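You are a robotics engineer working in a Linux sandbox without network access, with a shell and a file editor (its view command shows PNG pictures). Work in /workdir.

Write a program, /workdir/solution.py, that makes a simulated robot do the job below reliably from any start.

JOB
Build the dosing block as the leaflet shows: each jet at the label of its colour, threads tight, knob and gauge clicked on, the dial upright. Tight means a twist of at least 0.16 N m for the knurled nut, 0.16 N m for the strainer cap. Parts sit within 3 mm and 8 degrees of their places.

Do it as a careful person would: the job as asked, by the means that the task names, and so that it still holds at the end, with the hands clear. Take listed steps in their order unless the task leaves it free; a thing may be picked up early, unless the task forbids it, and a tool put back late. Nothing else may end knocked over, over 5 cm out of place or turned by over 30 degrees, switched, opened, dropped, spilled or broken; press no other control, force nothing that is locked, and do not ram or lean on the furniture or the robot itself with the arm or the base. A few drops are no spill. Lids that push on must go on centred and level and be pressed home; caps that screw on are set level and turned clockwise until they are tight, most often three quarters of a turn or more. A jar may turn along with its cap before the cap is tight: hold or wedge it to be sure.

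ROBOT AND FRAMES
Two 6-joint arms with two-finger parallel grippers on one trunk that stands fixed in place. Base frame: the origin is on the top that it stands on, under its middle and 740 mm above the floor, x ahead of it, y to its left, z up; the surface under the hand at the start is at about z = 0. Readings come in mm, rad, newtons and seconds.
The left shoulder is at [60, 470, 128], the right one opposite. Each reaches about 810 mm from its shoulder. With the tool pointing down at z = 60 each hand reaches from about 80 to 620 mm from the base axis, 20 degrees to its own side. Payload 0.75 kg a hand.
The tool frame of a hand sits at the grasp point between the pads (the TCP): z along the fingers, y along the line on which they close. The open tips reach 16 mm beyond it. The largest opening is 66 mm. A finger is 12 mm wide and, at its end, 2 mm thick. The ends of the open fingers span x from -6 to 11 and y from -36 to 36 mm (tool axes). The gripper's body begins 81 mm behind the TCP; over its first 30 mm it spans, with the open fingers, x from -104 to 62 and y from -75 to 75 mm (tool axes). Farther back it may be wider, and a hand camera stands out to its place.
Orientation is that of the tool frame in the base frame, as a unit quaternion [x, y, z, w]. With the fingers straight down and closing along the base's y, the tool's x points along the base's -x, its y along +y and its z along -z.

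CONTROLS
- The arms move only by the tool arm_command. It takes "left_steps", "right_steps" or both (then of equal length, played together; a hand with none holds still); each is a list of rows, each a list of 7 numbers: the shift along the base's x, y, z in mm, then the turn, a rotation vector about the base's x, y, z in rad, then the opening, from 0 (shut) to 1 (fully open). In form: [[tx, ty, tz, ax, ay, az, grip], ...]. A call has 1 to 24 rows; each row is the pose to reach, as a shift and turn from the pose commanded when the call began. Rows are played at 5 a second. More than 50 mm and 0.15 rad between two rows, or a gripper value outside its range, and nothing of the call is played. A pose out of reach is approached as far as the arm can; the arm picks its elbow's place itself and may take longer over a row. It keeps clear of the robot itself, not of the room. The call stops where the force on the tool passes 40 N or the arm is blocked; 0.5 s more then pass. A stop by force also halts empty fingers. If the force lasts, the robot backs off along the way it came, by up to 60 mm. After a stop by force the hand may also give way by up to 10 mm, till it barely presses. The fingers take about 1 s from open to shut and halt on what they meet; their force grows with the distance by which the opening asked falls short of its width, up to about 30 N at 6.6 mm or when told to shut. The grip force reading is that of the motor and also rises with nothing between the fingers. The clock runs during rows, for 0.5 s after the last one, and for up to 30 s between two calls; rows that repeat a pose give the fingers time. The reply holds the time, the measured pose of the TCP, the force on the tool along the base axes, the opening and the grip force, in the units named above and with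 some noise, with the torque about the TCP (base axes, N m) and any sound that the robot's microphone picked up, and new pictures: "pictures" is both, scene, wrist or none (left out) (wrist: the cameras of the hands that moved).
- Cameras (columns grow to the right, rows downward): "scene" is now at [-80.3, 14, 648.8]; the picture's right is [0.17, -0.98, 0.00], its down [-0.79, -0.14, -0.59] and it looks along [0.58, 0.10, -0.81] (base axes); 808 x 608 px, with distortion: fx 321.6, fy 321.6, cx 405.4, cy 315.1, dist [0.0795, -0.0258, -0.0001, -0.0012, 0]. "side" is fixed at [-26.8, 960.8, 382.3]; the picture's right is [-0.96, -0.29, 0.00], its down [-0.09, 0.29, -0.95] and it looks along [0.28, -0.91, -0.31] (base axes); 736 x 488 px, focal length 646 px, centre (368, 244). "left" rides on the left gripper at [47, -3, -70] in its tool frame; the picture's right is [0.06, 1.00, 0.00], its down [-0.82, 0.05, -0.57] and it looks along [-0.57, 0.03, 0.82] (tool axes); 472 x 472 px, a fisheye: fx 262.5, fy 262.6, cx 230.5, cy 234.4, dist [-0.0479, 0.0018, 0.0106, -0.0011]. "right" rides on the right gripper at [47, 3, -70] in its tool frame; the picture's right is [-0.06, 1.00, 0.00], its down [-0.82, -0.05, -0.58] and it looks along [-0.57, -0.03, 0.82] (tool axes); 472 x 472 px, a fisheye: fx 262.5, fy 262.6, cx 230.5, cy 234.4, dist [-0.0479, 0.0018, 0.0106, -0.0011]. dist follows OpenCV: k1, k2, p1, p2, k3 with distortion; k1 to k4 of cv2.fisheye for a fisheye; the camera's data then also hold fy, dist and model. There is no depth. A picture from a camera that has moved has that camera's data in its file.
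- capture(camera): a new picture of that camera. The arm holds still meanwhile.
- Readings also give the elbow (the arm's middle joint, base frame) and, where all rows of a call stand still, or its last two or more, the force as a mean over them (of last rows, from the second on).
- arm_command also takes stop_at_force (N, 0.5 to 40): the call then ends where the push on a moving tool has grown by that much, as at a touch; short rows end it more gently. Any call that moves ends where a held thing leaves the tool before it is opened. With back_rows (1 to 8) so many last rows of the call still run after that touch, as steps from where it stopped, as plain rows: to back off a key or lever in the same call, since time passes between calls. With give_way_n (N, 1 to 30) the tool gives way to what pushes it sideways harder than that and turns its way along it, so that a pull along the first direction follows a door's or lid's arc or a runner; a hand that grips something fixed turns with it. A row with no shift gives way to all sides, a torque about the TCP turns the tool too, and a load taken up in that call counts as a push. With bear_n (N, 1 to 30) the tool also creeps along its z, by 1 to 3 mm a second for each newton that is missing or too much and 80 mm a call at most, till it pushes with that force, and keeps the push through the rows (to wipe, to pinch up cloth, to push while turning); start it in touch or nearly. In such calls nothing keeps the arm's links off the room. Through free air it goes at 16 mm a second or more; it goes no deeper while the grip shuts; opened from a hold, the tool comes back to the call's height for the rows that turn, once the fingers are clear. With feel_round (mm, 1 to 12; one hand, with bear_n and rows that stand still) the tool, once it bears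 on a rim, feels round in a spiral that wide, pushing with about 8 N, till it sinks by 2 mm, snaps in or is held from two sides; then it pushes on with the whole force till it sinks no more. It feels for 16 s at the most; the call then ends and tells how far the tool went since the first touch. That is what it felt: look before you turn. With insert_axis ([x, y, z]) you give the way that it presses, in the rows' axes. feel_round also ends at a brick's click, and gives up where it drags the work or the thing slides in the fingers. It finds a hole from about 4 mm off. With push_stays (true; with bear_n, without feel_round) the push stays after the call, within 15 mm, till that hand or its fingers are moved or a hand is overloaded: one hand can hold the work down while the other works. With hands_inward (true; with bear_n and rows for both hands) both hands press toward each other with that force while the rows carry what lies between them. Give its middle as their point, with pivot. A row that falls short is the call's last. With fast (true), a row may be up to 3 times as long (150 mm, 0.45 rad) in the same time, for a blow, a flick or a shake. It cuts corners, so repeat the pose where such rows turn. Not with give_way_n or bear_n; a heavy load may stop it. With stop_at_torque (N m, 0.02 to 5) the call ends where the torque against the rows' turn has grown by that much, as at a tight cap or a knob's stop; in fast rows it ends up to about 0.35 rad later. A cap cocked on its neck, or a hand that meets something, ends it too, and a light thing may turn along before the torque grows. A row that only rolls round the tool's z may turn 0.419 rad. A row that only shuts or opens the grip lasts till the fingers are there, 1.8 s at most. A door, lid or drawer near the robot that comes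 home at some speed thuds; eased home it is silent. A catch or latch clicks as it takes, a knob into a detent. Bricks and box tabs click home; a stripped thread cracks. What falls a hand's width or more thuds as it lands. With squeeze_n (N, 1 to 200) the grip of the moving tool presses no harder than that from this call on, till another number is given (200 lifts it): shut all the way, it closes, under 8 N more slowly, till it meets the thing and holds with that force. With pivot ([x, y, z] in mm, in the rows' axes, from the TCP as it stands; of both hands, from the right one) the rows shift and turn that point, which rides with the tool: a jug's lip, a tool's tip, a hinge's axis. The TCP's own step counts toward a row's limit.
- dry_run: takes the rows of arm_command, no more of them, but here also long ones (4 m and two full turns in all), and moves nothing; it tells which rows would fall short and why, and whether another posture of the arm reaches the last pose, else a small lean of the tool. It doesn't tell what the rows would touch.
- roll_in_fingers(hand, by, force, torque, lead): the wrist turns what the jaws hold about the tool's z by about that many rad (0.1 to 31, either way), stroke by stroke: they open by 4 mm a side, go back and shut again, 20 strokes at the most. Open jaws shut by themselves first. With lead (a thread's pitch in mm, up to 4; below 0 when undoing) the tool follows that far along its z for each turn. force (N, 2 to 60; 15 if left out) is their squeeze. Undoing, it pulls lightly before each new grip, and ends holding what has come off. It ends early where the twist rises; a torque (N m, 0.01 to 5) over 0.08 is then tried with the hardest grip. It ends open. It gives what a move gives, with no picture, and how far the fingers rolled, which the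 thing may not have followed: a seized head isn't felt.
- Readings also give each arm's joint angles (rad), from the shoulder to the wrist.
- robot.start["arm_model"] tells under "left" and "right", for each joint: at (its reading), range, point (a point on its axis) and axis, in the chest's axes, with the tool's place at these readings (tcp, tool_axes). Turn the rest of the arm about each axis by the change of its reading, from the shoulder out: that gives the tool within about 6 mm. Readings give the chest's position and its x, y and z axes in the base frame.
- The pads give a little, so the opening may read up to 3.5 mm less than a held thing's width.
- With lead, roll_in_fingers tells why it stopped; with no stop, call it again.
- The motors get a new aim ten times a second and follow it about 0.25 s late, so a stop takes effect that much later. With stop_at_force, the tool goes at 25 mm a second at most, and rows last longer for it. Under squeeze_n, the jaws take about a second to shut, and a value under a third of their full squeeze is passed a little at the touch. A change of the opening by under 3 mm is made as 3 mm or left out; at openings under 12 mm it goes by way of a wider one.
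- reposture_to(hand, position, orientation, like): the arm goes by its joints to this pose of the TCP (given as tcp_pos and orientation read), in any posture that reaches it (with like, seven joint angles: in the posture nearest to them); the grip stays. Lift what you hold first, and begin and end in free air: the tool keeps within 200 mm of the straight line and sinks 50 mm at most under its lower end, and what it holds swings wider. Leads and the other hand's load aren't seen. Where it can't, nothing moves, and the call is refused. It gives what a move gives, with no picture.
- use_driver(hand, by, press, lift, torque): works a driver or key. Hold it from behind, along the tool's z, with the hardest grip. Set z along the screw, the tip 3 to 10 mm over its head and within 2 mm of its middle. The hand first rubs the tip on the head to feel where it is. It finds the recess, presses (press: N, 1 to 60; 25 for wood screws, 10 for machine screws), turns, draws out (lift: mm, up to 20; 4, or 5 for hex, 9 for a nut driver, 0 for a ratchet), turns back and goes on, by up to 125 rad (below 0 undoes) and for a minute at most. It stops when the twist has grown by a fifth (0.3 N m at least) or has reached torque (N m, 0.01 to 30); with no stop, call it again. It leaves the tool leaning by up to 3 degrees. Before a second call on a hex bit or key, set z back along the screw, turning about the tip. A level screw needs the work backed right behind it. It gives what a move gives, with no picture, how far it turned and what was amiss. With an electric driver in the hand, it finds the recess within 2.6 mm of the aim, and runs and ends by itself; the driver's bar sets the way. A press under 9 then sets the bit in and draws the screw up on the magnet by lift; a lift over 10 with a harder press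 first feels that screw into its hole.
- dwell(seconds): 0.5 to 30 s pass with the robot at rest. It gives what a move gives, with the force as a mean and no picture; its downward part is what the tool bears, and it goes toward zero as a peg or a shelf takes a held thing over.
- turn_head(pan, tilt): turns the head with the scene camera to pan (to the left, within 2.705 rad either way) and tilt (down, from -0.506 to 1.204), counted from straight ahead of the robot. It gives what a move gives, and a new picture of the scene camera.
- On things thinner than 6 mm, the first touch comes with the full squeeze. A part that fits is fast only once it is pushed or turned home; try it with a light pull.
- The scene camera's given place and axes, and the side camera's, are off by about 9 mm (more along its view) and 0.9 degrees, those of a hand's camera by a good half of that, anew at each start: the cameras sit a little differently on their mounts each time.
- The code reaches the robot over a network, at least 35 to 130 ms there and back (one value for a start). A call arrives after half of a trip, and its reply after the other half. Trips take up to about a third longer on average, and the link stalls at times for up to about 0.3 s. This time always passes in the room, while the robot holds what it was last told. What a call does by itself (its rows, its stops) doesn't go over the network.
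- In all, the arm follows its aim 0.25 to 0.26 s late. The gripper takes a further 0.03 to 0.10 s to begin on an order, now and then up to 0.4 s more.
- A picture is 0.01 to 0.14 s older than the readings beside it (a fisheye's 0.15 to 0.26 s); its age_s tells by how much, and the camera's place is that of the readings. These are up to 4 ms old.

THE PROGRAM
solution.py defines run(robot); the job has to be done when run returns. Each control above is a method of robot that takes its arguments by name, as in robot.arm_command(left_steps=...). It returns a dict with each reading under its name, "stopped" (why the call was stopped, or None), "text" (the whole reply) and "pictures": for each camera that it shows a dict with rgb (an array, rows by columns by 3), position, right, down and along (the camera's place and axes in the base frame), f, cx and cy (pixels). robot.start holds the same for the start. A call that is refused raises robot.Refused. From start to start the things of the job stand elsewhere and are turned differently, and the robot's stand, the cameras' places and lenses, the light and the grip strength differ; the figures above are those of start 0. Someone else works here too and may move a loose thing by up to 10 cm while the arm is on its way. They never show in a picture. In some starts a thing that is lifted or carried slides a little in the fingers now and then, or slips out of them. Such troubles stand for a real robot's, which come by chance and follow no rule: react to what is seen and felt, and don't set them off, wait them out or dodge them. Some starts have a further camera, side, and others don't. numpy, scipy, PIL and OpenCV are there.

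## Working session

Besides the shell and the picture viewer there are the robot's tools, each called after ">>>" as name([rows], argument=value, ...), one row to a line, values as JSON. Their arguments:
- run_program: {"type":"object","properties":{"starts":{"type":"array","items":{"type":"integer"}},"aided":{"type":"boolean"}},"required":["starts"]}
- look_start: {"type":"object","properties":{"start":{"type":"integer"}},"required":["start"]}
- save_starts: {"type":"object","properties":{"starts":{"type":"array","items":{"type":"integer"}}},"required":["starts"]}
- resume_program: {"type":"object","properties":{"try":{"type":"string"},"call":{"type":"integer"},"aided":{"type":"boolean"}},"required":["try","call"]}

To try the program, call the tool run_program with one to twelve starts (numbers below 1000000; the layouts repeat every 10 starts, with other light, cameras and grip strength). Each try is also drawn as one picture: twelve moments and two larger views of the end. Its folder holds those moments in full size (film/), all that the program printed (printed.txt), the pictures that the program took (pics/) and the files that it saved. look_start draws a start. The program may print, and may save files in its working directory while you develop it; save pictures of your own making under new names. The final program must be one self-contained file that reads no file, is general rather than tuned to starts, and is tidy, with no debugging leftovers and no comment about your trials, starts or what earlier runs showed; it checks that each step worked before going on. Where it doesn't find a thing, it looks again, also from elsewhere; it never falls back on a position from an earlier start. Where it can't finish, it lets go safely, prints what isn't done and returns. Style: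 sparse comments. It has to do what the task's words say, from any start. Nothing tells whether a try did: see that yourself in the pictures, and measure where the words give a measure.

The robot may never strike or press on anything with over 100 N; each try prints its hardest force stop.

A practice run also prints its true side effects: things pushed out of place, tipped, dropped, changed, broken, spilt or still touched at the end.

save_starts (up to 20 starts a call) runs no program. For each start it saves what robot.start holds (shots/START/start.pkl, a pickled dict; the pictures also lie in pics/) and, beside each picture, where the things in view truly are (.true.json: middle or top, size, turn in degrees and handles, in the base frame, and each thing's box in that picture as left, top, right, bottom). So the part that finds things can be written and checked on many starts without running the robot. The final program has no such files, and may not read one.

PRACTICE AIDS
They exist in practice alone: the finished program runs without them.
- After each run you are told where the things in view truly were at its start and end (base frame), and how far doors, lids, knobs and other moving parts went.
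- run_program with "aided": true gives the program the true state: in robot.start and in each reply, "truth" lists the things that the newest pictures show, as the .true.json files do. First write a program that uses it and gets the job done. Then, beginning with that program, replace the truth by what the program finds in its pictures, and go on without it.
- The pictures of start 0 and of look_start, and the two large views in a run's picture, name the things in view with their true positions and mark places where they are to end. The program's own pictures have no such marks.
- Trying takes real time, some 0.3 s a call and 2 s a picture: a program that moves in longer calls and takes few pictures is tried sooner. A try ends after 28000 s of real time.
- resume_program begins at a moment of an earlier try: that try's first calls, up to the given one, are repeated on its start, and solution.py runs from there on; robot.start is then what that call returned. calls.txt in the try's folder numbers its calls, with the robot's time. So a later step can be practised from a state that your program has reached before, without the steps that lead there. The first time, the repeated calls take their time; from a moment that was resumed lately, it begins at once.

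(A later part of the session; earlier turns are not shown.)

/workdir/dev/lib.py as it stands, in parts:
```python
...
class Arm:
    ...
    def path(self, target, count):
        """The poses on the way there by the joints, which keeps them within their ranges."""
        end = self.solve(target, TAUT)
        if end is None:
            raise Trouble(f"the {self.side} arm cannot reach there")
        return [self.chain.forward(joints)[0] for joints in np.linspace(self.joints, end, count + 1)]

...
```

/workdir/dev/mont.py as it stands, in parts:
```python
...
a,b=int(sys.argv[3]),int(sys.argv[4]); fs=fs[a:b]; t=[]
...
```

>>> run_program(starts=[190,191,192,193,194,195,196,197,198,199], aided=false)

```text
start 190: the program ran to its end; ended at 1872 s after 1345 calls; force stops 0; side effects: none; picture: runs/044_start190/film.png
truly, at the start (base frame, mm): dosing block middle [315.0, 106.0, 30.0], turned -166.0 degrees; check valve middle [405.0, 417.0, 17.0], turned -90.0 degrees; green jet middle [330.0, 293.0, 13.0], turned -90.0 degrees; hose tail middle [223.0, 487.0, 22.0], turned 121.0 degrees; check valve middle [405.0, 355.0, 17.0], turned -90.0 degrees; blue jet middle [292.0, 442.0, 13.0], turned 66.0 degrees; hose tail middle [161.0, 328.0, 22.0], turned 124.0 degrees; check valve middle [405.0, 293.0, 17.0], turned -90.0 degrees; red jet middle [318.0, 372.0, 13.0], turned 178.0 degrees; hose tail middle [170.0, 262.0, 22.0], turned 39.0 degrees; mesh strainer middle [330.0, -115.0, 24.0], turned -90.0 degrees; knurled nut middle [405.0, -107.0, 23.0], turned -90.0 degrees; knurled nut middle [405.0, -175.0, 23.0], turned -90.0 degrees; knurled nut middle [405.0, -243.0, 23.0], turned -90.0 degrees; strainer cap middle [337.0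, -205.0, 26.0], turned -4.0 degrees; flow knob middle [227.0, -142.0, 15.0], turned 34.0 degrees
truly, at the end (base frame, mm): dosing block middle [316.0, 109.0, 30.0], turned -165.0 degrees; check valve middle [253.0, 55.0, 59.0], turned 153.0 degrees; green jet middle [398.0, 95.0, 74.0], turned 156.0 degrees; hose tail middle [254.0, 55.0, 94.0], turned 151.0 degrees; check valve middle [326.0, 74.0, 59.0], turned -162.0 degrees; blue jet middle [325.0, 75.0, 74.0], turned 54.0 degrees; hose tail middle [398.0, 95.0, 94.0], turned -160.0 degrees; check valve middle [398.0, 94.0, 59.0], turned -89.0 degrees; red jet middle [253.0, 55.0, 74.0], turned 73.0 degrees; hose tail middle [325.0, 75.0, 94.0], turned 9.0 degrees; mesh strainer middle [379.0, 163.0, 58.0], turned 59.0 degrees; knurled nut middle [398.0, 94.0, 71.0], turned 25.0 degrees; knurled nut middle [253.0, 55.0, 71.0], turned -106.0 degrees; knurled nut middle [325.0, 75.0, 71.0], turned -39.0 degrees; strainer cap middle [379.0, 164.0, 64.0], turned 131.0 degrees; flow knob middle [307.0, 144.0, 49.0], turned -56.0 degrees
attempt 1: the green jet does not sit rightly in its place

start 191: the program ran to its end; ended at 1927 s after 1380 calls; force stops 0; side effects: none; picture: runs/044_start191/film.png
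truly, at the start (base frame, mm): dosing block middle [376.0, 101.0, 30.0], turned -95.0 degrees; check valve middle [405.0, 417.0, 17.0], turned -90.0 degrees; green jet middle [330.0, 293.0, 13.0], turned -90.0 degrees; hose tail middle [237.0, 403.0, 26.0], turned -178.0 degrees; check valve middle [405.0, 355.0, 17.0], turned -90.0 degrees; blue jet middle [305.0, 441.0, 13.0], turned -155.0 degrees; hose tail middle [283.0, 337.0, 26.0], turned 102.0 degrees; check valve middle [405.0, 293.0, 17.0], turned -90.0 degrees; red jet middle [282.0, 381.0, 13.0], turned 159.0 degrees; hose tail middle [225.0, 318.0, 26.0], turned 86.0 degrees; mesh strainer middle [330.0, -115.0, 24.0], turned -90.0 degrees; knurled nut middle [405.0, -107.0, 23.0], turned -90.0 degrees; knurled nut middle [405.0, -175.0, 23.0], turned -90.0 degrees; knurled nut middle [405.0, -243.0, 23.0], turned -90.0 degrees; strainer cap middle [339.0, -180.0, 26.0], turned -19.0 degrees; flow knob middle [185.0, -113.0, 11.0], turned 101.0 degrees
truly, at the end (base frame, mm): dosing block middle [376.0, 101.0, 30.0], turned -95.0 degrees; check valve middle [405.0, 23.0, 59.0], turned -143.0 degrees; green jet middle [418.0, 173.0, 74.0], turned -5.0 degrees; hose tail middle [411.0, 98.0, 94.0], turned -170.0 degrees; check valve middle [412.0, 98.0, 59.0], turned -82.0 degrees; blue jet middle [411.0, 98.0, 74.0], turned -145.0 degrees; hose tail middle [418.0, 173.0, 94.0], turned -174.0 degrees; check valve middle [418.0, 172.0, 59.0], turned -4.0 degrees; red jet middle [405.0, 23.0, 74.0], turned 169.0 degrees; hose tail middle [406.0, 23.0, 94.0], turned 80.0 degrees; knurled nut middle [412.0, 98.0, 71.0], turned 38.0 degrees; knurled nut middle [406.0, 23.0, 71.0], turned -26.0 degrees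; knurled nut middle [418.0, 173.0, 71.0], turned 44.0 degrees; strainer cap middle [346.0, 179.0, 64.0], turned -107.0 degrees; flow knob middle [340.0, 104.0, 49.0], turned 79.0 degrees; pressure gauge middle [334.0, 29.0, 54.0], turned -95.0 degrees
attempt 1: the blue jet has shifted in the fingers

start 192: the program ran to its end; ended at 1857 s after 1328 calls; force stops 0; side effects: none; picture: runs/044_start192/film.png
truly, at the start (base frame, mm): dosing block middle [307.0, 100.0, 30.0], turned -163.0 degrees; check valve middle [405.0, 417.0, 17.0], turned -90.0 degrees; green jet middle [330.0, 293.0, 13.0], turned -90.0 degrees; hose tail middle [300.0, 398.0, 26.0], turned -173.0 degrees; check valve middle [405.0, 355.0, 17.0], turned -90.0 degrees; blue jet middle [276.0, 487.0, 9.0], turned -107.0 degrees; hose tail middle [182.0, 244.0, 22.0], turned -142.0 degrees; check valve middle [405.0, 293.0, 17.0], turned -90.0 degrees; red jet middle [330.0, 355.0, 13.0], turned -90.0 degrees; hose tail middle [167.0, 348.0, 22.0], turned 13.0 degrees; mesh strainer middle [330.0, -115.0, 24.0], turned -90.0 degrees; knurled nut middle [405.0, -107.0, 23.0], turned -90.0 degrees; knurled nut middle [405.0, -175.0, 23.0], turned -90.0 degrees; knurled nut middle [405.0, -243.0, 23.0], turned -90.0 degrees; strainer cap middle [322.0, -202.0, 26.0], turned -104.0 degrees; flow knob middle [259.0, -155.0, 15.0], turned 25.0 degrees
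truly, at the end (base frame, mm): dosing block middle [307.0, 100.0, 30.0], turned -163.0 degrees; check valve middle [389.0, 88.0, 59.0], turned -102.0 degrees; green jet middle [389.0, 87.0, 74.0], turned -72.0 degrees; hose tail middle [245.0, 44.0, 94.0], turned 84.0 degrees; check valve middle [246.0, 43.0, 59.0], turned 162.0 degrees; blue jet middle [317.0, 65.0, 74.0], turned 178.0 degrees; hose tail middle [317.0, 65.0, 94.0], turned -156.0 degrees; check valve middle [317.0, 65.0, 59.0], turned -135.0 degrees; red jet middle [246.0, 44.0, 74.0], turned 166.0 degrees; hose tail middle [388.0, 87.0, 94.0], turned -165.0 degrees; mesh strainer middle [368.0, 156.0, 58.0], turned 77.0 degrees; knurled nut middle [317.0, 65.0, 71.0], turned -20.0 degrees; knurled nut middle [246.0, 43.0, 71.0], turned -79.0 degrees; knurled nut middle [389.0, 87.0, 71.0], turned 39.0 degrees; strainer cap middle [368.0, 156.0, 64.0], turned 27.0 degrees; flow knob middle [296.0, 134.0, 49.0], turned -139.0 degrees

start 193: the program ran to its end; ended at 1728 s after 1260 calls; force stops 0; side effects: none; picture: runs/044_start193/film.png
truly, at the start (base frame, mm): dosing block middle [357.0, 150.0, 30.0], turned -85.0 degrees; check valve middle [405.0, 467.0, 17.0], turned -90.0 degrees; green jet middle [330.0, 343.0, 13.0], turned -90.0 degrees; hose tail middle [278.0, 457.0, 26.0], turned 103.0 degrees; check valve middle [405.0, 405.0, 17.0], turned -90.0 degrees; blue jet middle [330.0, 467.0, 13.0], turned -90.0 degrees; hose tail middle [176.0, 299.0, 22.0], turned 102.0 degrees; check valve middle [405.0, 343.0, 17.0], turned -90.0 degrees; red jet middle [327.0, 426.0, 13.0], turned -134.0 degrees; hose tail middle [287.0, 356.0, 26.0], turned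 25.0 degrees; mesh strainer middle [330.0, -65.0, 24.0], turned -90.0 degrees; knurled nut middle [405.0, -57.0, 23.0], turned -90.0 degrees; knurled nut middle [405.0, -125.0, 23.0], turned -90.0 degrees; knurled nut middle [405.0, -193.0, 23.0], turned -90.0 degrees; strainer cap middle [345.0, -254.0, 22.0], turned 130.0 degrees; flow knob middle [173.0, -22.0, 11.0], turned 9.0 degrees
truly, at the end (base frame, mm): dosing block middle [357.0, 150.0, 30.0], turned -85.0 degrees; check valve middle [386.0, 228.0, 59.0], turned -41.0 degrees; green jet middle [386.0, 228.0, 74.0], turned -11.0 degrees; hose tail middle [400.0, 78.0, 94.0], turned 67.0 degrees; check valve middle [393.0, 153.0, 59.0], turned -71.0 degrees; blue jet middle [393.0, 154.0, 74.0], turned -86.0 degrees; hose tail middle [385.0, 228.0, 94.0], turned -148.0 degrees; check valve middle [400.0, 79.0, 59.0], turned -130.0 degrees; red jet middle [400.0, 79.0, 74.0], turned -171.0 degrees; hose tail middle [393.0, 153.0, 94.0], turned 60.0 degrees; mesh strainer middle [315.0, 222.0, 58.0], turned -175.0 degrees; knurled nut middle [386.0, 228.0, 71.0], turned 13.0 degrees; knurled nut middle [400.0, 79.0, 71.0], turned 38.0 degrees; knurled nut middle [393.0, 154.0, 71.0], turned 41.0 degrees; strainer cap middle [315.0, 222.0, 64.0], turned 85.0 degrees; flow knob middle [321.0, 147.0, 49.0], turned -92.0 degrees

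start 194: the program ran to its end; ended at 1783 s after 1339 calls; force stops 0; side effects: none; picture: runs/044_start194/film.png
truly, at the start (base frame, mm): dosing block middle [281.0, 112.0, 30.0], turned -3.0 degrees; check valve middle [405.0, 417.0, 17.0], turned -90.0 degrees; green jet middle [330.0, 293.0, 13.0], turned -90.0 degrees; hose tail middle [240.0, 398.0, 26.0], turned -37.0 degrees; check valve middle [405.0, 355.0, 17.0], turned -90.0 degrees; blue jet middle [316.0, 421.0, 13.0], turned -38.0 degrees; hose tail middle [171.0, 253.0, 22.0], turned 124.0 degrees; check valve middle [405.0, 293.0, 17.0], turned -90.0 degrees; red jet middle [299.0, 330.0, 13.0], turned -50.0 degrees; hose tail middle [180.0, 347.0, 22.0], turned 78.0 degrees; mesh strainer middle [330.0, -115.0, 24.0], turned -90.0 degrees; knurled nut middle [405.0, -107.0, 23.0], turned -90.0 degrees; knurled nut middle [405.0, -175.0, 23.0], turned -90.0 degrees; knurled nut middle [405.0, -243.0, 23.0], turned -90.0 degrees; strainer cap middle [345.0, -226.0, 26.0], turned -172.0 degrees; flow knob middle [233.0, -164.0, 15.0], turned -93.0 degrees
truly, at the end (base frame, mm): dosing block middle [281.0, 112.0, 30.0], turned -3.0 degrees; check valve middle [358.0, 143.0, 59.0], turned -46.0 degrees; green jet middle [209.0, 152.0, 74.0], turned 101.0 degrees; hose tail middle [358.0, 143.0, 94.0], turned 25.0 degrees; check valve middle [209.0, 152.0, 59.0], turned 86.0 degrees; blue jet middle [284.0, 147.0, 74.0], turned 48.0 degrees; hose tail middle [210.0, 152.0, 94.0], turned -13.0 degrees; check valve middle [284.0, 148.0, 59.0], turned 12.0 degrees; red jet middle [358.0, 143.0, 74.0], turned 22.0 degrees; hose tail middle [284.0, 147.0, 94.0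], turned -121.0 degrees; mesh strainer middle [205.0, 81.0, 58.0], turned -138.0 degrees; knurled nut middle [284.0, 148.0, 71.0], turned -160.0 degrees; knurled nut middle [358.0, 143.0, 71.0], turned 3.0 degrees; knurled nut middle [209.0, 153.0, 71.0], turned -142.0 degrees; strainer cap middle [204.0, 81.0, 64.0], turned 129.0 degrees; flow knob middle [279.0, 76.0, 49.0], turned -171.0 degrees

start 195: the program ran to its end; ended at 1735 s after 1323 calls; force stops 0; side effects: none; picture: runs/044_start195/film.png
truly, at the start (base frame, mm): dosing block middle [331.0, 98.0, 30.0], turned -173.0 degrees; check valve middle [404.0, 466.0, 17.0], turned -90.0 degrees; green jet middle [328.0, 343.0, 13.0], turned -90.0 degrees; hose tail middle [254.0, 482.0, 26.0], turned 21.0 degrees; check valve middle [404.0, 404.0, 17.0], turned -91.0 degrees; blue jet middle [330.0, 486.0, 13.0], turned -172.0 degrees; hose tail middle [165.0, 349.0, 22.0], turned 52.0 degrees; check valve middle [403.0, 342.0, 17.0], turned -91.0 degrees; red jet middle [292.0, 398.0, 13.0], turned 37.0 degrees; hose tail middle [248.0, 400.0, 26.0], turned -24.0 degrees; mesh strainer middle [330.0, -65.0, 24.0], turned -90.0 degrees; knurled nut middle [405.0, -57.0, 23.0], turned -90.0 degrees; knurled nut middle [405.0, -125.0, 23.0], turned -90.0 degrees; knurled nut middle [405.0, -193.0, 23.0], turned -90.0 degrees; strainer cap middle [289.0, -262.0, 22.0], turned 105.0 degrees; flow knob middle [175.0, -97.0, 11.0], turned 57.0 degrees
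truly, at the end (base frame, mm): dosing block middle [331.0, 98.0, 30.0], turned -173.0 degrees; check valve middle [335.0, 63.0, 59.0], turned -173.0 degrees; green jet middle [409.0, 72.0, 74.0], turned -80.0 degrees; hose tail middle [336.0, 64.0, 94.0], turned -74.0 degrees; check valve middle [261.0, 54.0, 59.0], turned 143.0 degrees; blue jet middle [335.0, 63.0, 74.0], turned -103.0 degrees; hose tail middle [409.0, 72.0, 94.0], turned -120.0 degrees; check valve middle [410.0, 72.0, 59.0], turned -101.0 degrees; red jet middle [261.0, 54.0, 74.0], turned -91.0 degrees; hose tail middle [261.0, 54.0, 94.0], turned -137.0 degrees; mesh strainer middle [401.0, 143.0, 58.0], turned 47.0 degrees; knurled nut middle [261.0, 54.0, 71.0], turned -134.0 degrees; knurled nut middle [410.0, 72.0, 71.0], turned -16.0 degrees; knurled nut middle [335.0, 63.0, 71.0], turned -56.0 degrees; strainer cap middle [401.0, 143.0, 64.0], turned -149.0 degrees; flow knob middle [326.0, 134.0, 49.0], turned -102.0 degrees

start 196: the program ran to its end; ended at 1766 s after 1290 calls; force stops 0; side effects: none; picture: runs/044_start196/film.png
truly, at the start (base frame, mm): dosing block middle [273.0, 91.0, 30.0], turned 177.0 degrees; check valve middle [405.0, 417.0, 17.0], turned -90.0 degrees; green jet middle [330.0, 293.0, 13.0], turned -90.0 degrees; hose tail middle [271.0, 383.0, 26.0], turned -166.0 degrees; check valve middle [405.0, 355.0, 17.0], turned -90.0 degrees; blue jet middle [277.0, 481.0, 9.0], turned 145.0 degrees; hose tail middle [180.0, 309.0, 22.0], turned -112.0 degrees; check valve middle [405.0, 293.0, 17.0], turned -90.0 degrees; red jet middle [310.0, 356.0, 13.0], turned 167.0 degrees; hose tail middle [232.0, 292.0, 26.0],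 turned -143.0 degrees; mesh strainer middle [330.0, -115.0, 24.0], turned -90.0 degrees; knurled nut middle [405.0, -107.0, 23.0], turned -90.0 degrees; knurled nut middle [405.0, -175.0, 23.0], turned -90.0 degrees; knurled nut middle [405.0, -243.0, 23.0], turned -90.0 degrees; strainer cap middle [330.0, -225.0, 26.0], turned -90.0 degrees; flow knob middle [163.0, -161.0, 11.0], turned 164.0 degrees
truly, at the end (base frame, mm): dosing block middle [273.0, 91.0, 30.0], turned 177.0 degrees; check valve middle [197.0, 59.0, 59.0], turned 132.0 degrees; green jet middle [346.0, 52.0, 74.0], turned -136.0 degrees; hose tail middle [197.0, 59.0, 94.0], turned 72.0 degrees; check valve middle [271.0, 55.0, 59.0], turned -172.0 degrees; blue jet middle [271.0, 55.0, 74.0], turned -7.0 degrees; hose tail middle [346.0, 52.0, 94.0], turned -100.0 degrees; check valve middle [346.0, 51.0, 59.0], turned -107.0 degrees; red jet middle [197.0, 59.0, 74.0], turned 44.0 degrees; hose tail middle [272.0, 55.0, 94.0], turned 170.0 degrees; mesh strainer middle [350.0, 123.0, 58.0], turned 26.0 degrees; knurled nut middle [271.0, 55.0, 71.0], turned -72.0 degrees; knurled nut middle [196.0, 59.0, 71.0], turned -127.0 degrees; knurled nut middle [346.0, 51.0, 71.0], turned 7.0 degrees; strainer cap middle [350.0, 123.0, 64.0], turned 8.0 degrees; flow knob middle [275.0, 127.0, 49.0], turned -49.0 degrees

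start 197: the program ran to its end; ended at 1855 s after 1394 calls; force stops 0; side effects: none; picture: runs/044_start197/film.png
truly, at the start (base frame, mm): dosing block middle [335.0, 78.0, 30.0], turned -86.0 degrees; check valve middle [405.0, 417.0, 17.0], turned -90.0 degrees; green jet middle [330.0, 293.0, 13.0], turned -90.0 degrees; hose tail middle [322.0, 489.0, 22.0], turned 171.0 degrees; check valve middle [405.0, 355.0, 17.0], turned -90.0 degrees; blue jet middle [285.0, 484.0, 9.0], turned -1.0 degrees; hose tail middle [189.0, 317.0, 22.0], turned 14.0 degrees; check valve middle [405.0, 293.0, 17.0], turned -90.0 degrees; red jet middle [304.0, 353.0, 13.0], turned 73.0 degrees; hose tail middle [255.0, 293.0, 26.0], turned -90.0 degrees; mesh strainer middle [330.0, -115.0, 24.0], turned -90.0 degrees; knurled nut middle [405.0, -107.0, 23.0], turned -90.0 degrees; knurled nut middle [405.0, -175.0, 23.0], turned -90.0 degrees; knurled nut middle [405.0, -243.0, 23.0], turned -90.0 degrees; strainer cap middle [348.0, -169.0, 26.0], turned -170.0 degrees; flow knob middle [160.0, -157.0, 11.0], turned -144.0 degrees
truly, at the end (base frame, mm): dosing block middle [335.0, 78.0, 30.0], turned -85.0 degrees; check valve middle [365.0, 155.0, 59.0], turned -24.0 degrees; green jet middle [365.0, 155.0, 74.0], turned -12.0 degrees; hose tail middle [376.0, 6.0, 94.0], turned 115.0 degrees; check valve middle [371.0, 81.0, 59.0], turned -71.0 degrees; blue jet middle [371.0, 81.0, 74.0], turned -144.0 degrees; hose tail middle [366.0, 155.0, 94.0], turned 108.0 degrees; check valve middle [377.0, 6.0, 59.0], turned -117.0 degrees; red jet middle [376.0, 6.0, 74.0], turned 42.0 degrees; hose tail middle [371.0, 81.0, 94.0], turned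 -38.0 degrees; mesh strainer middle [294.0, 150.0, 58.0], turned 168.0 degrees; knurled nut middle [371.0, 81.0, 71.0], turned 29.0 degrees; knurled nut middle [377.0, 6.0, 71.0], turned 1.0 degrees; knurled nut middle [365.0, 156.0, 71.0], turned 59.0 degrees; strainer cap middle [293.0, 150.0, 64.0], turned 96.0 degrees; flow knob middle [299.0, 75.0, 49.0], turned 118.0 degrees

start 198: the program ran to its end; ended at 1749 s after 1340 calls; force stops 0; side effects: none; picture: runs/044_start198/film.png
truly, at the start (base frame, mm): dosing block middle [346.0, 94.0, 30.0], turned -94.0 degrees; check valve middle [405.0, 417.0, 17.0], turned -90.0 degrees; green jet middle [330.0, 293.0, 13.0], turned -90.0 degrees; hose tail middle [226.0, 473.0, 22.0], turned 104.0 degrees; check valve middle [405.0, 355.0, 17.0], turned -90.0 degrees; blue jet middle [281.0, 494.0, 9.0], turned 56.0 degrees; hose tail middle [165.0, 293.0, 22.0], turned -27.0 degrees; check valve middle [405.0, 293.0, 17.0], turned -90.0 degrees; red jet middle [277.0, 402.0, 13.0], turned -84.0 degrees; hose tail middle [191.0, 343.0, 22.0], turned 73.0 degrees; mesh strainer middle [330.0, -115.0, 24.0], turned -90.0 degrees; knurled nut middle [405.0, -107.0, 23.0], turned -90.0 degrees; knurled nut middle [405.0, -175.0, 23.0], turned -90.0 degrees; knurled nut middle [405.0, -243.0, 23.0], turned -90.0 degrees; strainer cap middle [93.0, -224.0, 22.0], turned 78.0 degrees; flow knob middle [179.0, -109.0, 11.0], turned 154.0 degrees
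truly, at the end (base frame, mm): dosing block middle [345.0, 95.0, 30.0], turned -94.0 degrees; check valve middle [381.0, 92.0, 59.0], turned -76.0 degrees; green jet middle [386.0, 166.0, 74.0], turned -19.0 degrees; hose tail middle [386.0, 166.0, 94.0], turned -171.0 degrees; check valve middle [376.0, 17.0, 59.0], turned -138.0 degrees; blue jet middle [381.0, 92.0, 74.0], turned 51.0 degrees; hose tail middle [376.0, 17.0, 94.0], turned -31.0 degrees; check valve middle [386.0, 167.0, 59.0], turned -19.0 degrees; red jet middle [376.0, 17.0, 74.0], turned 103.0 degrees; hose tail middle [382.0, 93.0, 94.0], turned 115.0 degrees; mesh strainer middle [315.0, 171.0, 58.0], turned -170.0 degrees; knurled nut middle [381.0, 92.0, 71.0], turned 2.0 degrees; knurled nut middle [376.0, 17.0, 71.0], turned -10.0 degrees; knurled nut middle [386.0, 167.0, 71.0], turned 61.0 degrees; strainer cap middle [315.0, 172.0, 64.0], turned -50.0 degrees; flow knob middle [310.0, 97.0, 49.0], turned 135.0 degrees

start 199: the program ran to its end; ended at 1657 s after 1273 calls; force stops 0; side effects: none; picture: runs/044_start199/film.png
truly, at the start (base frame, mm): dosing block middle [301.0, 109.0, 30.0], turned 6.0 degrees; check valve middle [405.0, 417.0, 17.0], turned -90.0 degrees; green jet middle [330.0, 293.0, 13.0], turned -90.0 degrees; hose tail middle [190.0, 461.0, 22.0], turned -71.0 degrees; check valve middle [405.0, 355.0, 17.0], turned -90.0 degrees; blue jet middle [319.0, 450.0, 13.0], turned 54.0 degrees; hose tail middle [173.0, 352.0, 22.0], turned -101.0 degrees; check valve middle [405.0, 293.0, 17.0], turned -90.0 degrees; red jet middle [330.0, 355.0, 13.0], turned -90.0 degrees; hose tail middle [162.0, 304.0, 22.0], turned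 169.0 degrees; mesh strainer middle [330.0, -115.0, 24.0], turned -90.0 degrees; knurled nut middle [405.0, -107.0, 23.0], turned -90.0 degrees; knurled nut middle [405.0, -175.0, 23.0], turned -90.0 degrees; knurled nut middle [405.0, -243.0, 23.0], turned -90.0 degrees; strainer cap middle [110.0, -205.0, 22.0], turned 110.0 degrees; flow knob middle [151.0, -101.0, 11.0], turned 87.0 degrees
truly, at the end (base frame, mm): dosing block middle [301.0, 109.0, 30.0], turned 6.0 degrees; check valve middle [223.0, 136.0, 59.0], turned 80.0 degrees; green jet middle [223.0, 136.0, 74.0], turned 111.0 degrees; hose tail middle [298.0, 143.0, 94.0], turned 11.0 degrees; check valve middle [297.0, 144.0, 59.0], turned -8.0 degrees; blue jet middle [298.0, 144.0, 74.0], turned -143.0 degrees; hose tail middle [371.0, 152.0, 94.0], turned -169.0 degrees; check valve middle [372.0, 153.0, 59.0], turned -144.0 degrees; red jet middle [371.0, 152.0, 74.0], turned -40.0 degrees; hose tail middle [224.0, 136.0, 94.0], turned 26.0 degrees; mesh strainer middle [231.0, 65.0, 58.0], turned -129.0 degrees; knurled nut middle [372.0, 153.0, 71.0], turned 30.0 degrees; knurled nut middle [297.0, 144.0, 71.0], turned -177.0 degrees; knurled nut middle [223.0, 136.0, 71.0], turned -163.0 degrees; strainer cap middle [231.0, 65.0, 64.0], turned 42.0 degrees; flow knob middle [305.0, 73.0, 49.0], turned 77.0 degrees
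```

```bash
cd /workdir/dev; cat se.py; cat mont.py; cat ends.py; for d in ../runs/044_*; do echo $d $(ls $d/pics/*.png | wc -l) $(cat $d/printed.txt | wc -l); done; python se.py 044; cp /tmp/a.png /tmp/se.png; python ends.py 044; cp /tmp/a.png /tmp/ends.png
```

```text
"""First and last scene view of each try, and their blend."""
import sys,glob,cv2,numpy as np
tiles=[]
for a in sys.argv[1:]:
  for d in sorted(glob.glob(f'/workdir/runs/{a}*' if '_' in a else f'/workdir/runs/{int(a):03d}_start*'),key=lambda s:int(s.split('start')[1])):
    fs=sorted(glob.glob(d+'/film/*.png')+glob.glob(d+'/film/*.jpg'))
    fs=[f for f in fs if cv2.imread(f).shape==cv2.imread(fs[0]).shape]
    a0,b0=(cv2.imread(f) for f in (fs[0],fs[11] if len(fs)>11 else fs[-1]))
    h,w=a0.shape[:2]; cut=lambda im: cv2.resize(im[int(.22*h):int(.88*h),int(.1*w):int(.92*w)],(380,230),interpolation=cv2.INTER_AREA)
    t=np.hstack([cut(a0),cut(b0)]); cv2.putText(t,d.split('/')[-1].replace('start',''),(4,18),0,0.6,(0,255,255),2); tiles.append(t)
while len(tiles)%2: tiles.append(tiles[0]*0)
cv2.imwrite('/tmp/a.png',np.vstack([np.hstack(tiles[i:i+2]) for i in range(0,len(tiles),2)]))
import cv2, numpy as np, glob, sys, os
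d=glob.glob(f'/workdir/runs/{int(sys.argv[1]):03d}_start{sys.argv[2]}')[0]+'/pics/'
fs=sorted(glob.glob(d+'*_left.png')+glob.glob(d+'*_right.png'),key=lambda s:int(os.path.basename(s).split('_')[0]))
a,b=int(sys.argv[3]),int(sys.argv[4]); fs=fs[a:b]; t=[]
for f in fs:
    im=cv2.resize(cv2.imread(f)[50:290,110:350],(130,130),interpolation=cv2.INTER_AREA); cv2.putText(im,os.path.basename(f)[:-4].replace('_left','L').replace('_right','R'),(2,12),0,0.42,(0,255,255),1); t.append(im)
while len(t)%13: t.append(t[0]*0)
cv2.imwrite(sys.argv[5] if len(sys.argv)>5 else '/tmp/a.png',np.vstack([np.hstack(t[i:i+13]) for i in range(0,len(t),13)]))
"""Rectified top view of the finished block from each try's last hand picture."""
import sys, glob, json, re, os
import numpy as np, cv2
from lib import *
run = int(sys.argv[1]); tiles = []
for d in sorted(glob.glob(f'/workdir/runs/{run:03d}_start*'), key=lambda s: int(s.split('start')[1])):
    fs = sorted(glob.glob(d + '/pics/*_left.png') + glob.glob(d + '/pics/*_right.png'), key=lambda s: int(os.path.basename(s).split('_')[0]))
    im = cv2.imread(fs[-1])[20:330, 60:410]
    im = cv2.resize(im, None, fx=1.1, fy=1.1, interpolation=cv2.INTER_CUBIC)
    cv2.putText(im, d.split('start')[1], (5, 25), 0, 0.8, (0, 255, 255), 2)
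    tiles.append(im)
while len(tiles) % 4: tiles.append(np.zeros_like(tiles[0]))
cv2.imwrite('/tmp/a.png', np.vstack([np.hstack(tiles[i:i + 4]) for i in range(0, len(tiles), 4)]))
../runs/044_start190 116 1
../runs/044_start191 113 1
../runs/044_start192 108 0
../runs/044_start193 105 0
../runs/044_start194 112 0
../runs/044_start195 110 0
../runs/044_start196 107 0
../runs/044_start197 112 0
../runs/044_start198 114 0
../runs/044_start199 107 0
```

View /tmp/se.png

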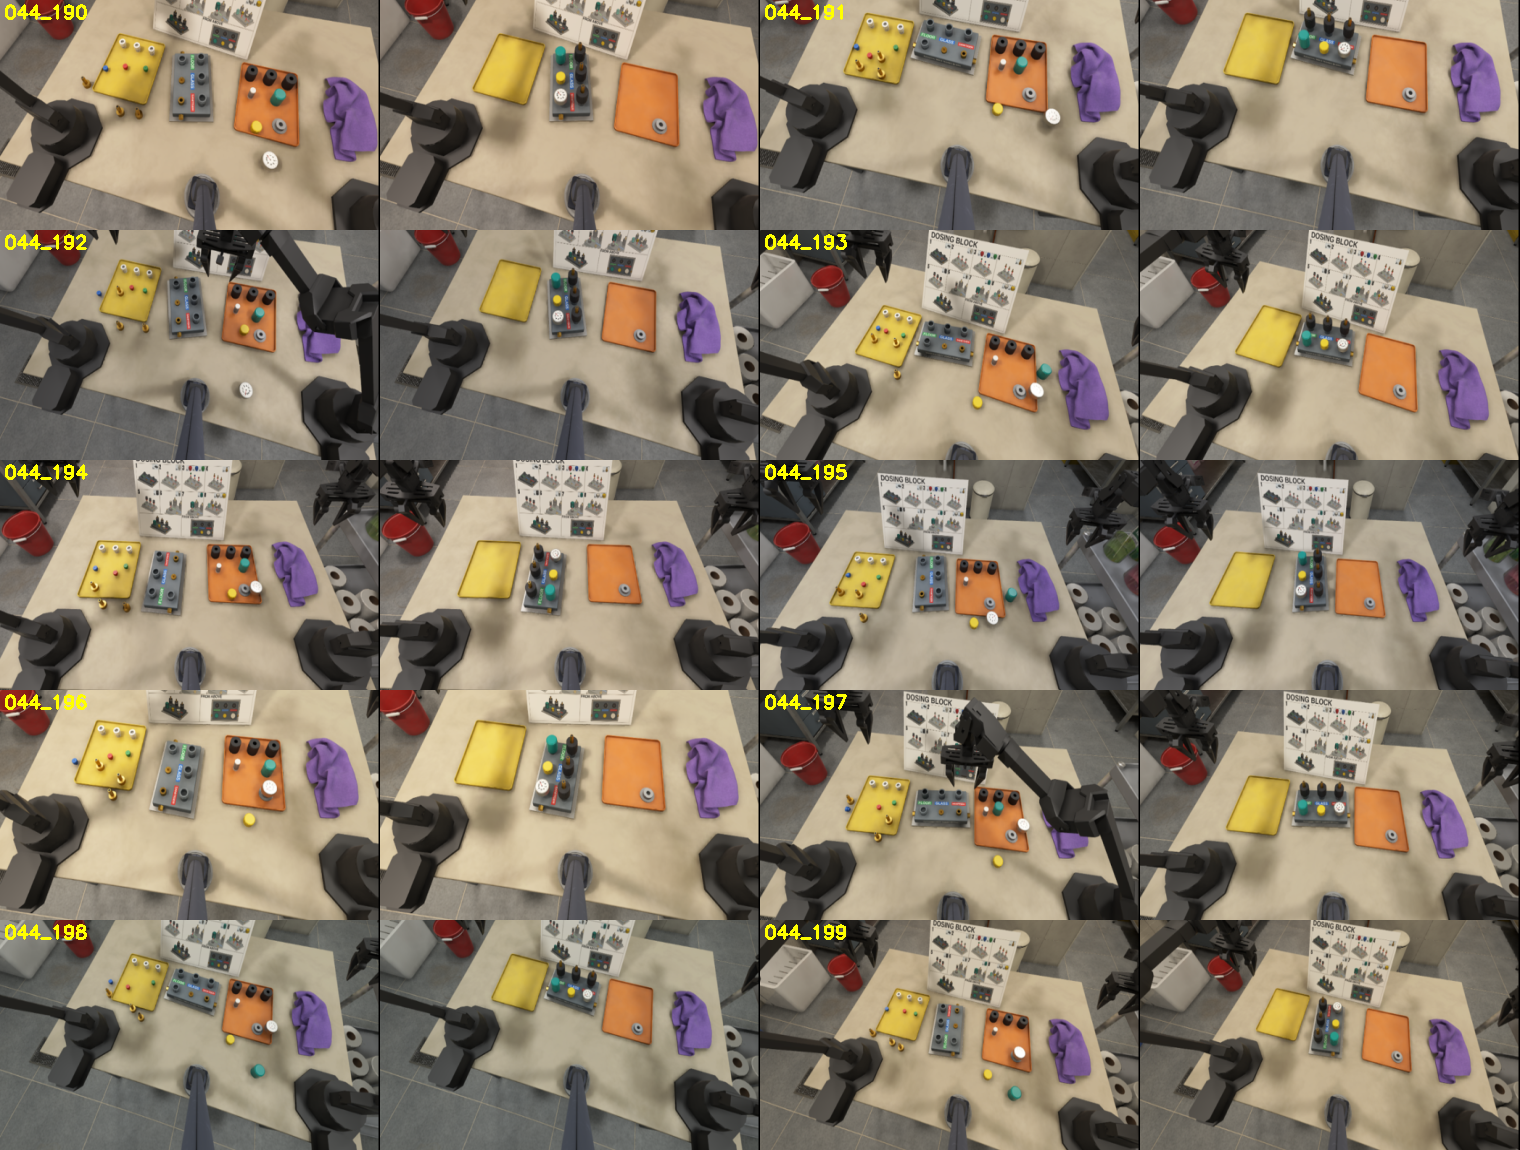

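View /tmp/ends.png

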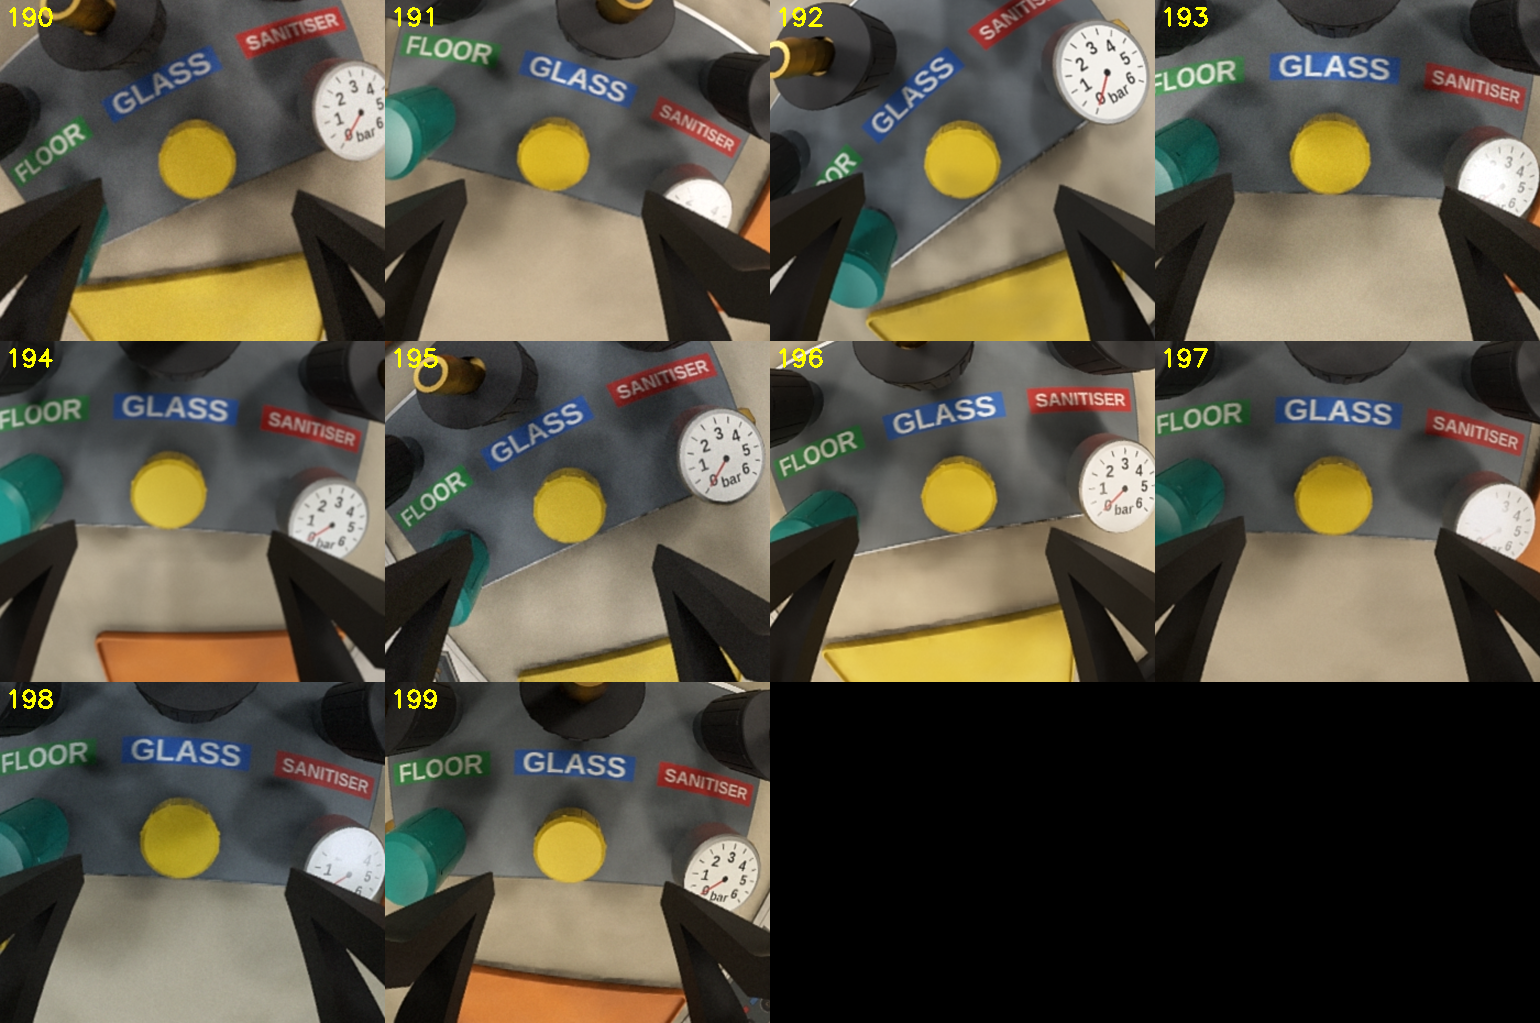

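```bash
cd /workdir/dev; python mont.py 44 190 24 63 /tmp/m0.png; python mont.py 44 191 24 63 /tmp/m1.png; python - <<'E'
import cv2,numpy as np
cv2.imwrite('/tmp/a.png',np.vstack([cv2.imread('/tmp/m0.png'),np.zeros((12,1690,3),np.uint8),cv2.imread('/tmp/m1.png')]))
E
head -5 ../runs/044_start190/calls.txt
```

```text
1 2.0 s arm_command
2 3.2 s arm_command
3 6.1 s arm_command
4 7.1 s arm_command
5 10.0 s arm_command
```

View /tmp/a.png

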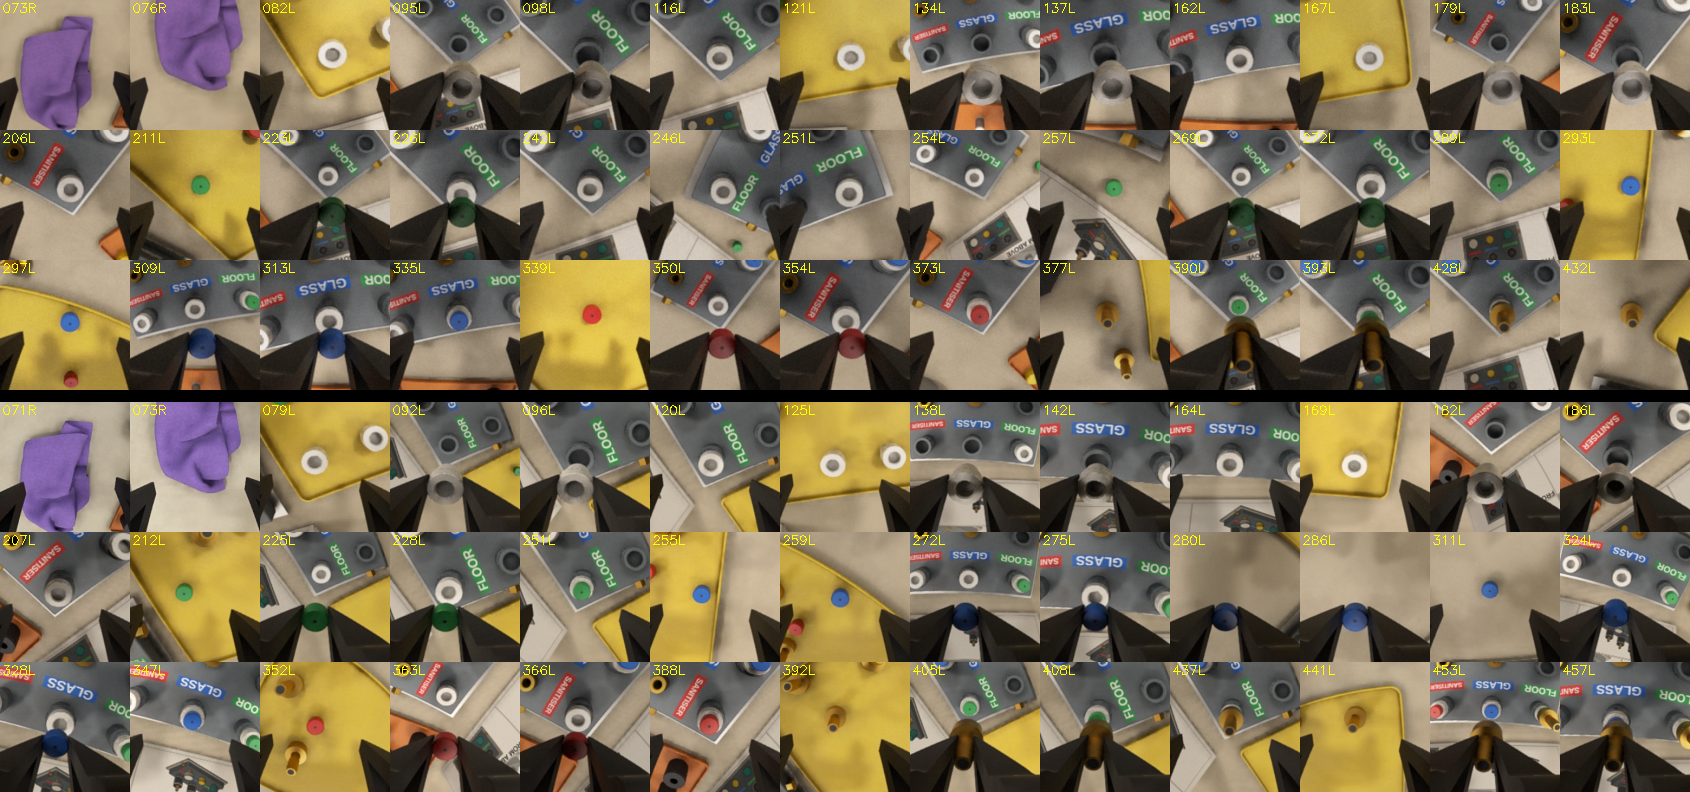

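```bash
cd /workdir/dev; cat > st2.py <<'E'
import cv2, numpy as np, glob, sys, os
rows=[]
for d in sorted(glob.glob(f'/workdir/runs/{int(sys.argv[1]):03d}_start*'),key=lambda s:int(s.split('start')[1])):
    fs=sorted(glob.glob(d+'/pics/*_left.png')+glob.glob(d+'/pics/*_right.png'),key=lambda s:int(os.path.basename(s).split('_')[0]))
    a,b=int(sys.argv[2]),int(sys.argv[3]); t=[]
    for f in fs[a:b or None]:
        im=cv2.resize(cv2.imread(f)[80:280,130:330],(104,104),interpolation=cv2.INTER_AREA); t.append(im)
    r=np.hstack(t); cv2.putText(r,d.split('start')[1],(2,14),0,0.5,(0,255,255),1); rows.append(r)
cv2.imwrite('/tmp/a.png',np.vstack(rows))
E
python st2.py 44 -33 -16
```

```text
(no output)
```

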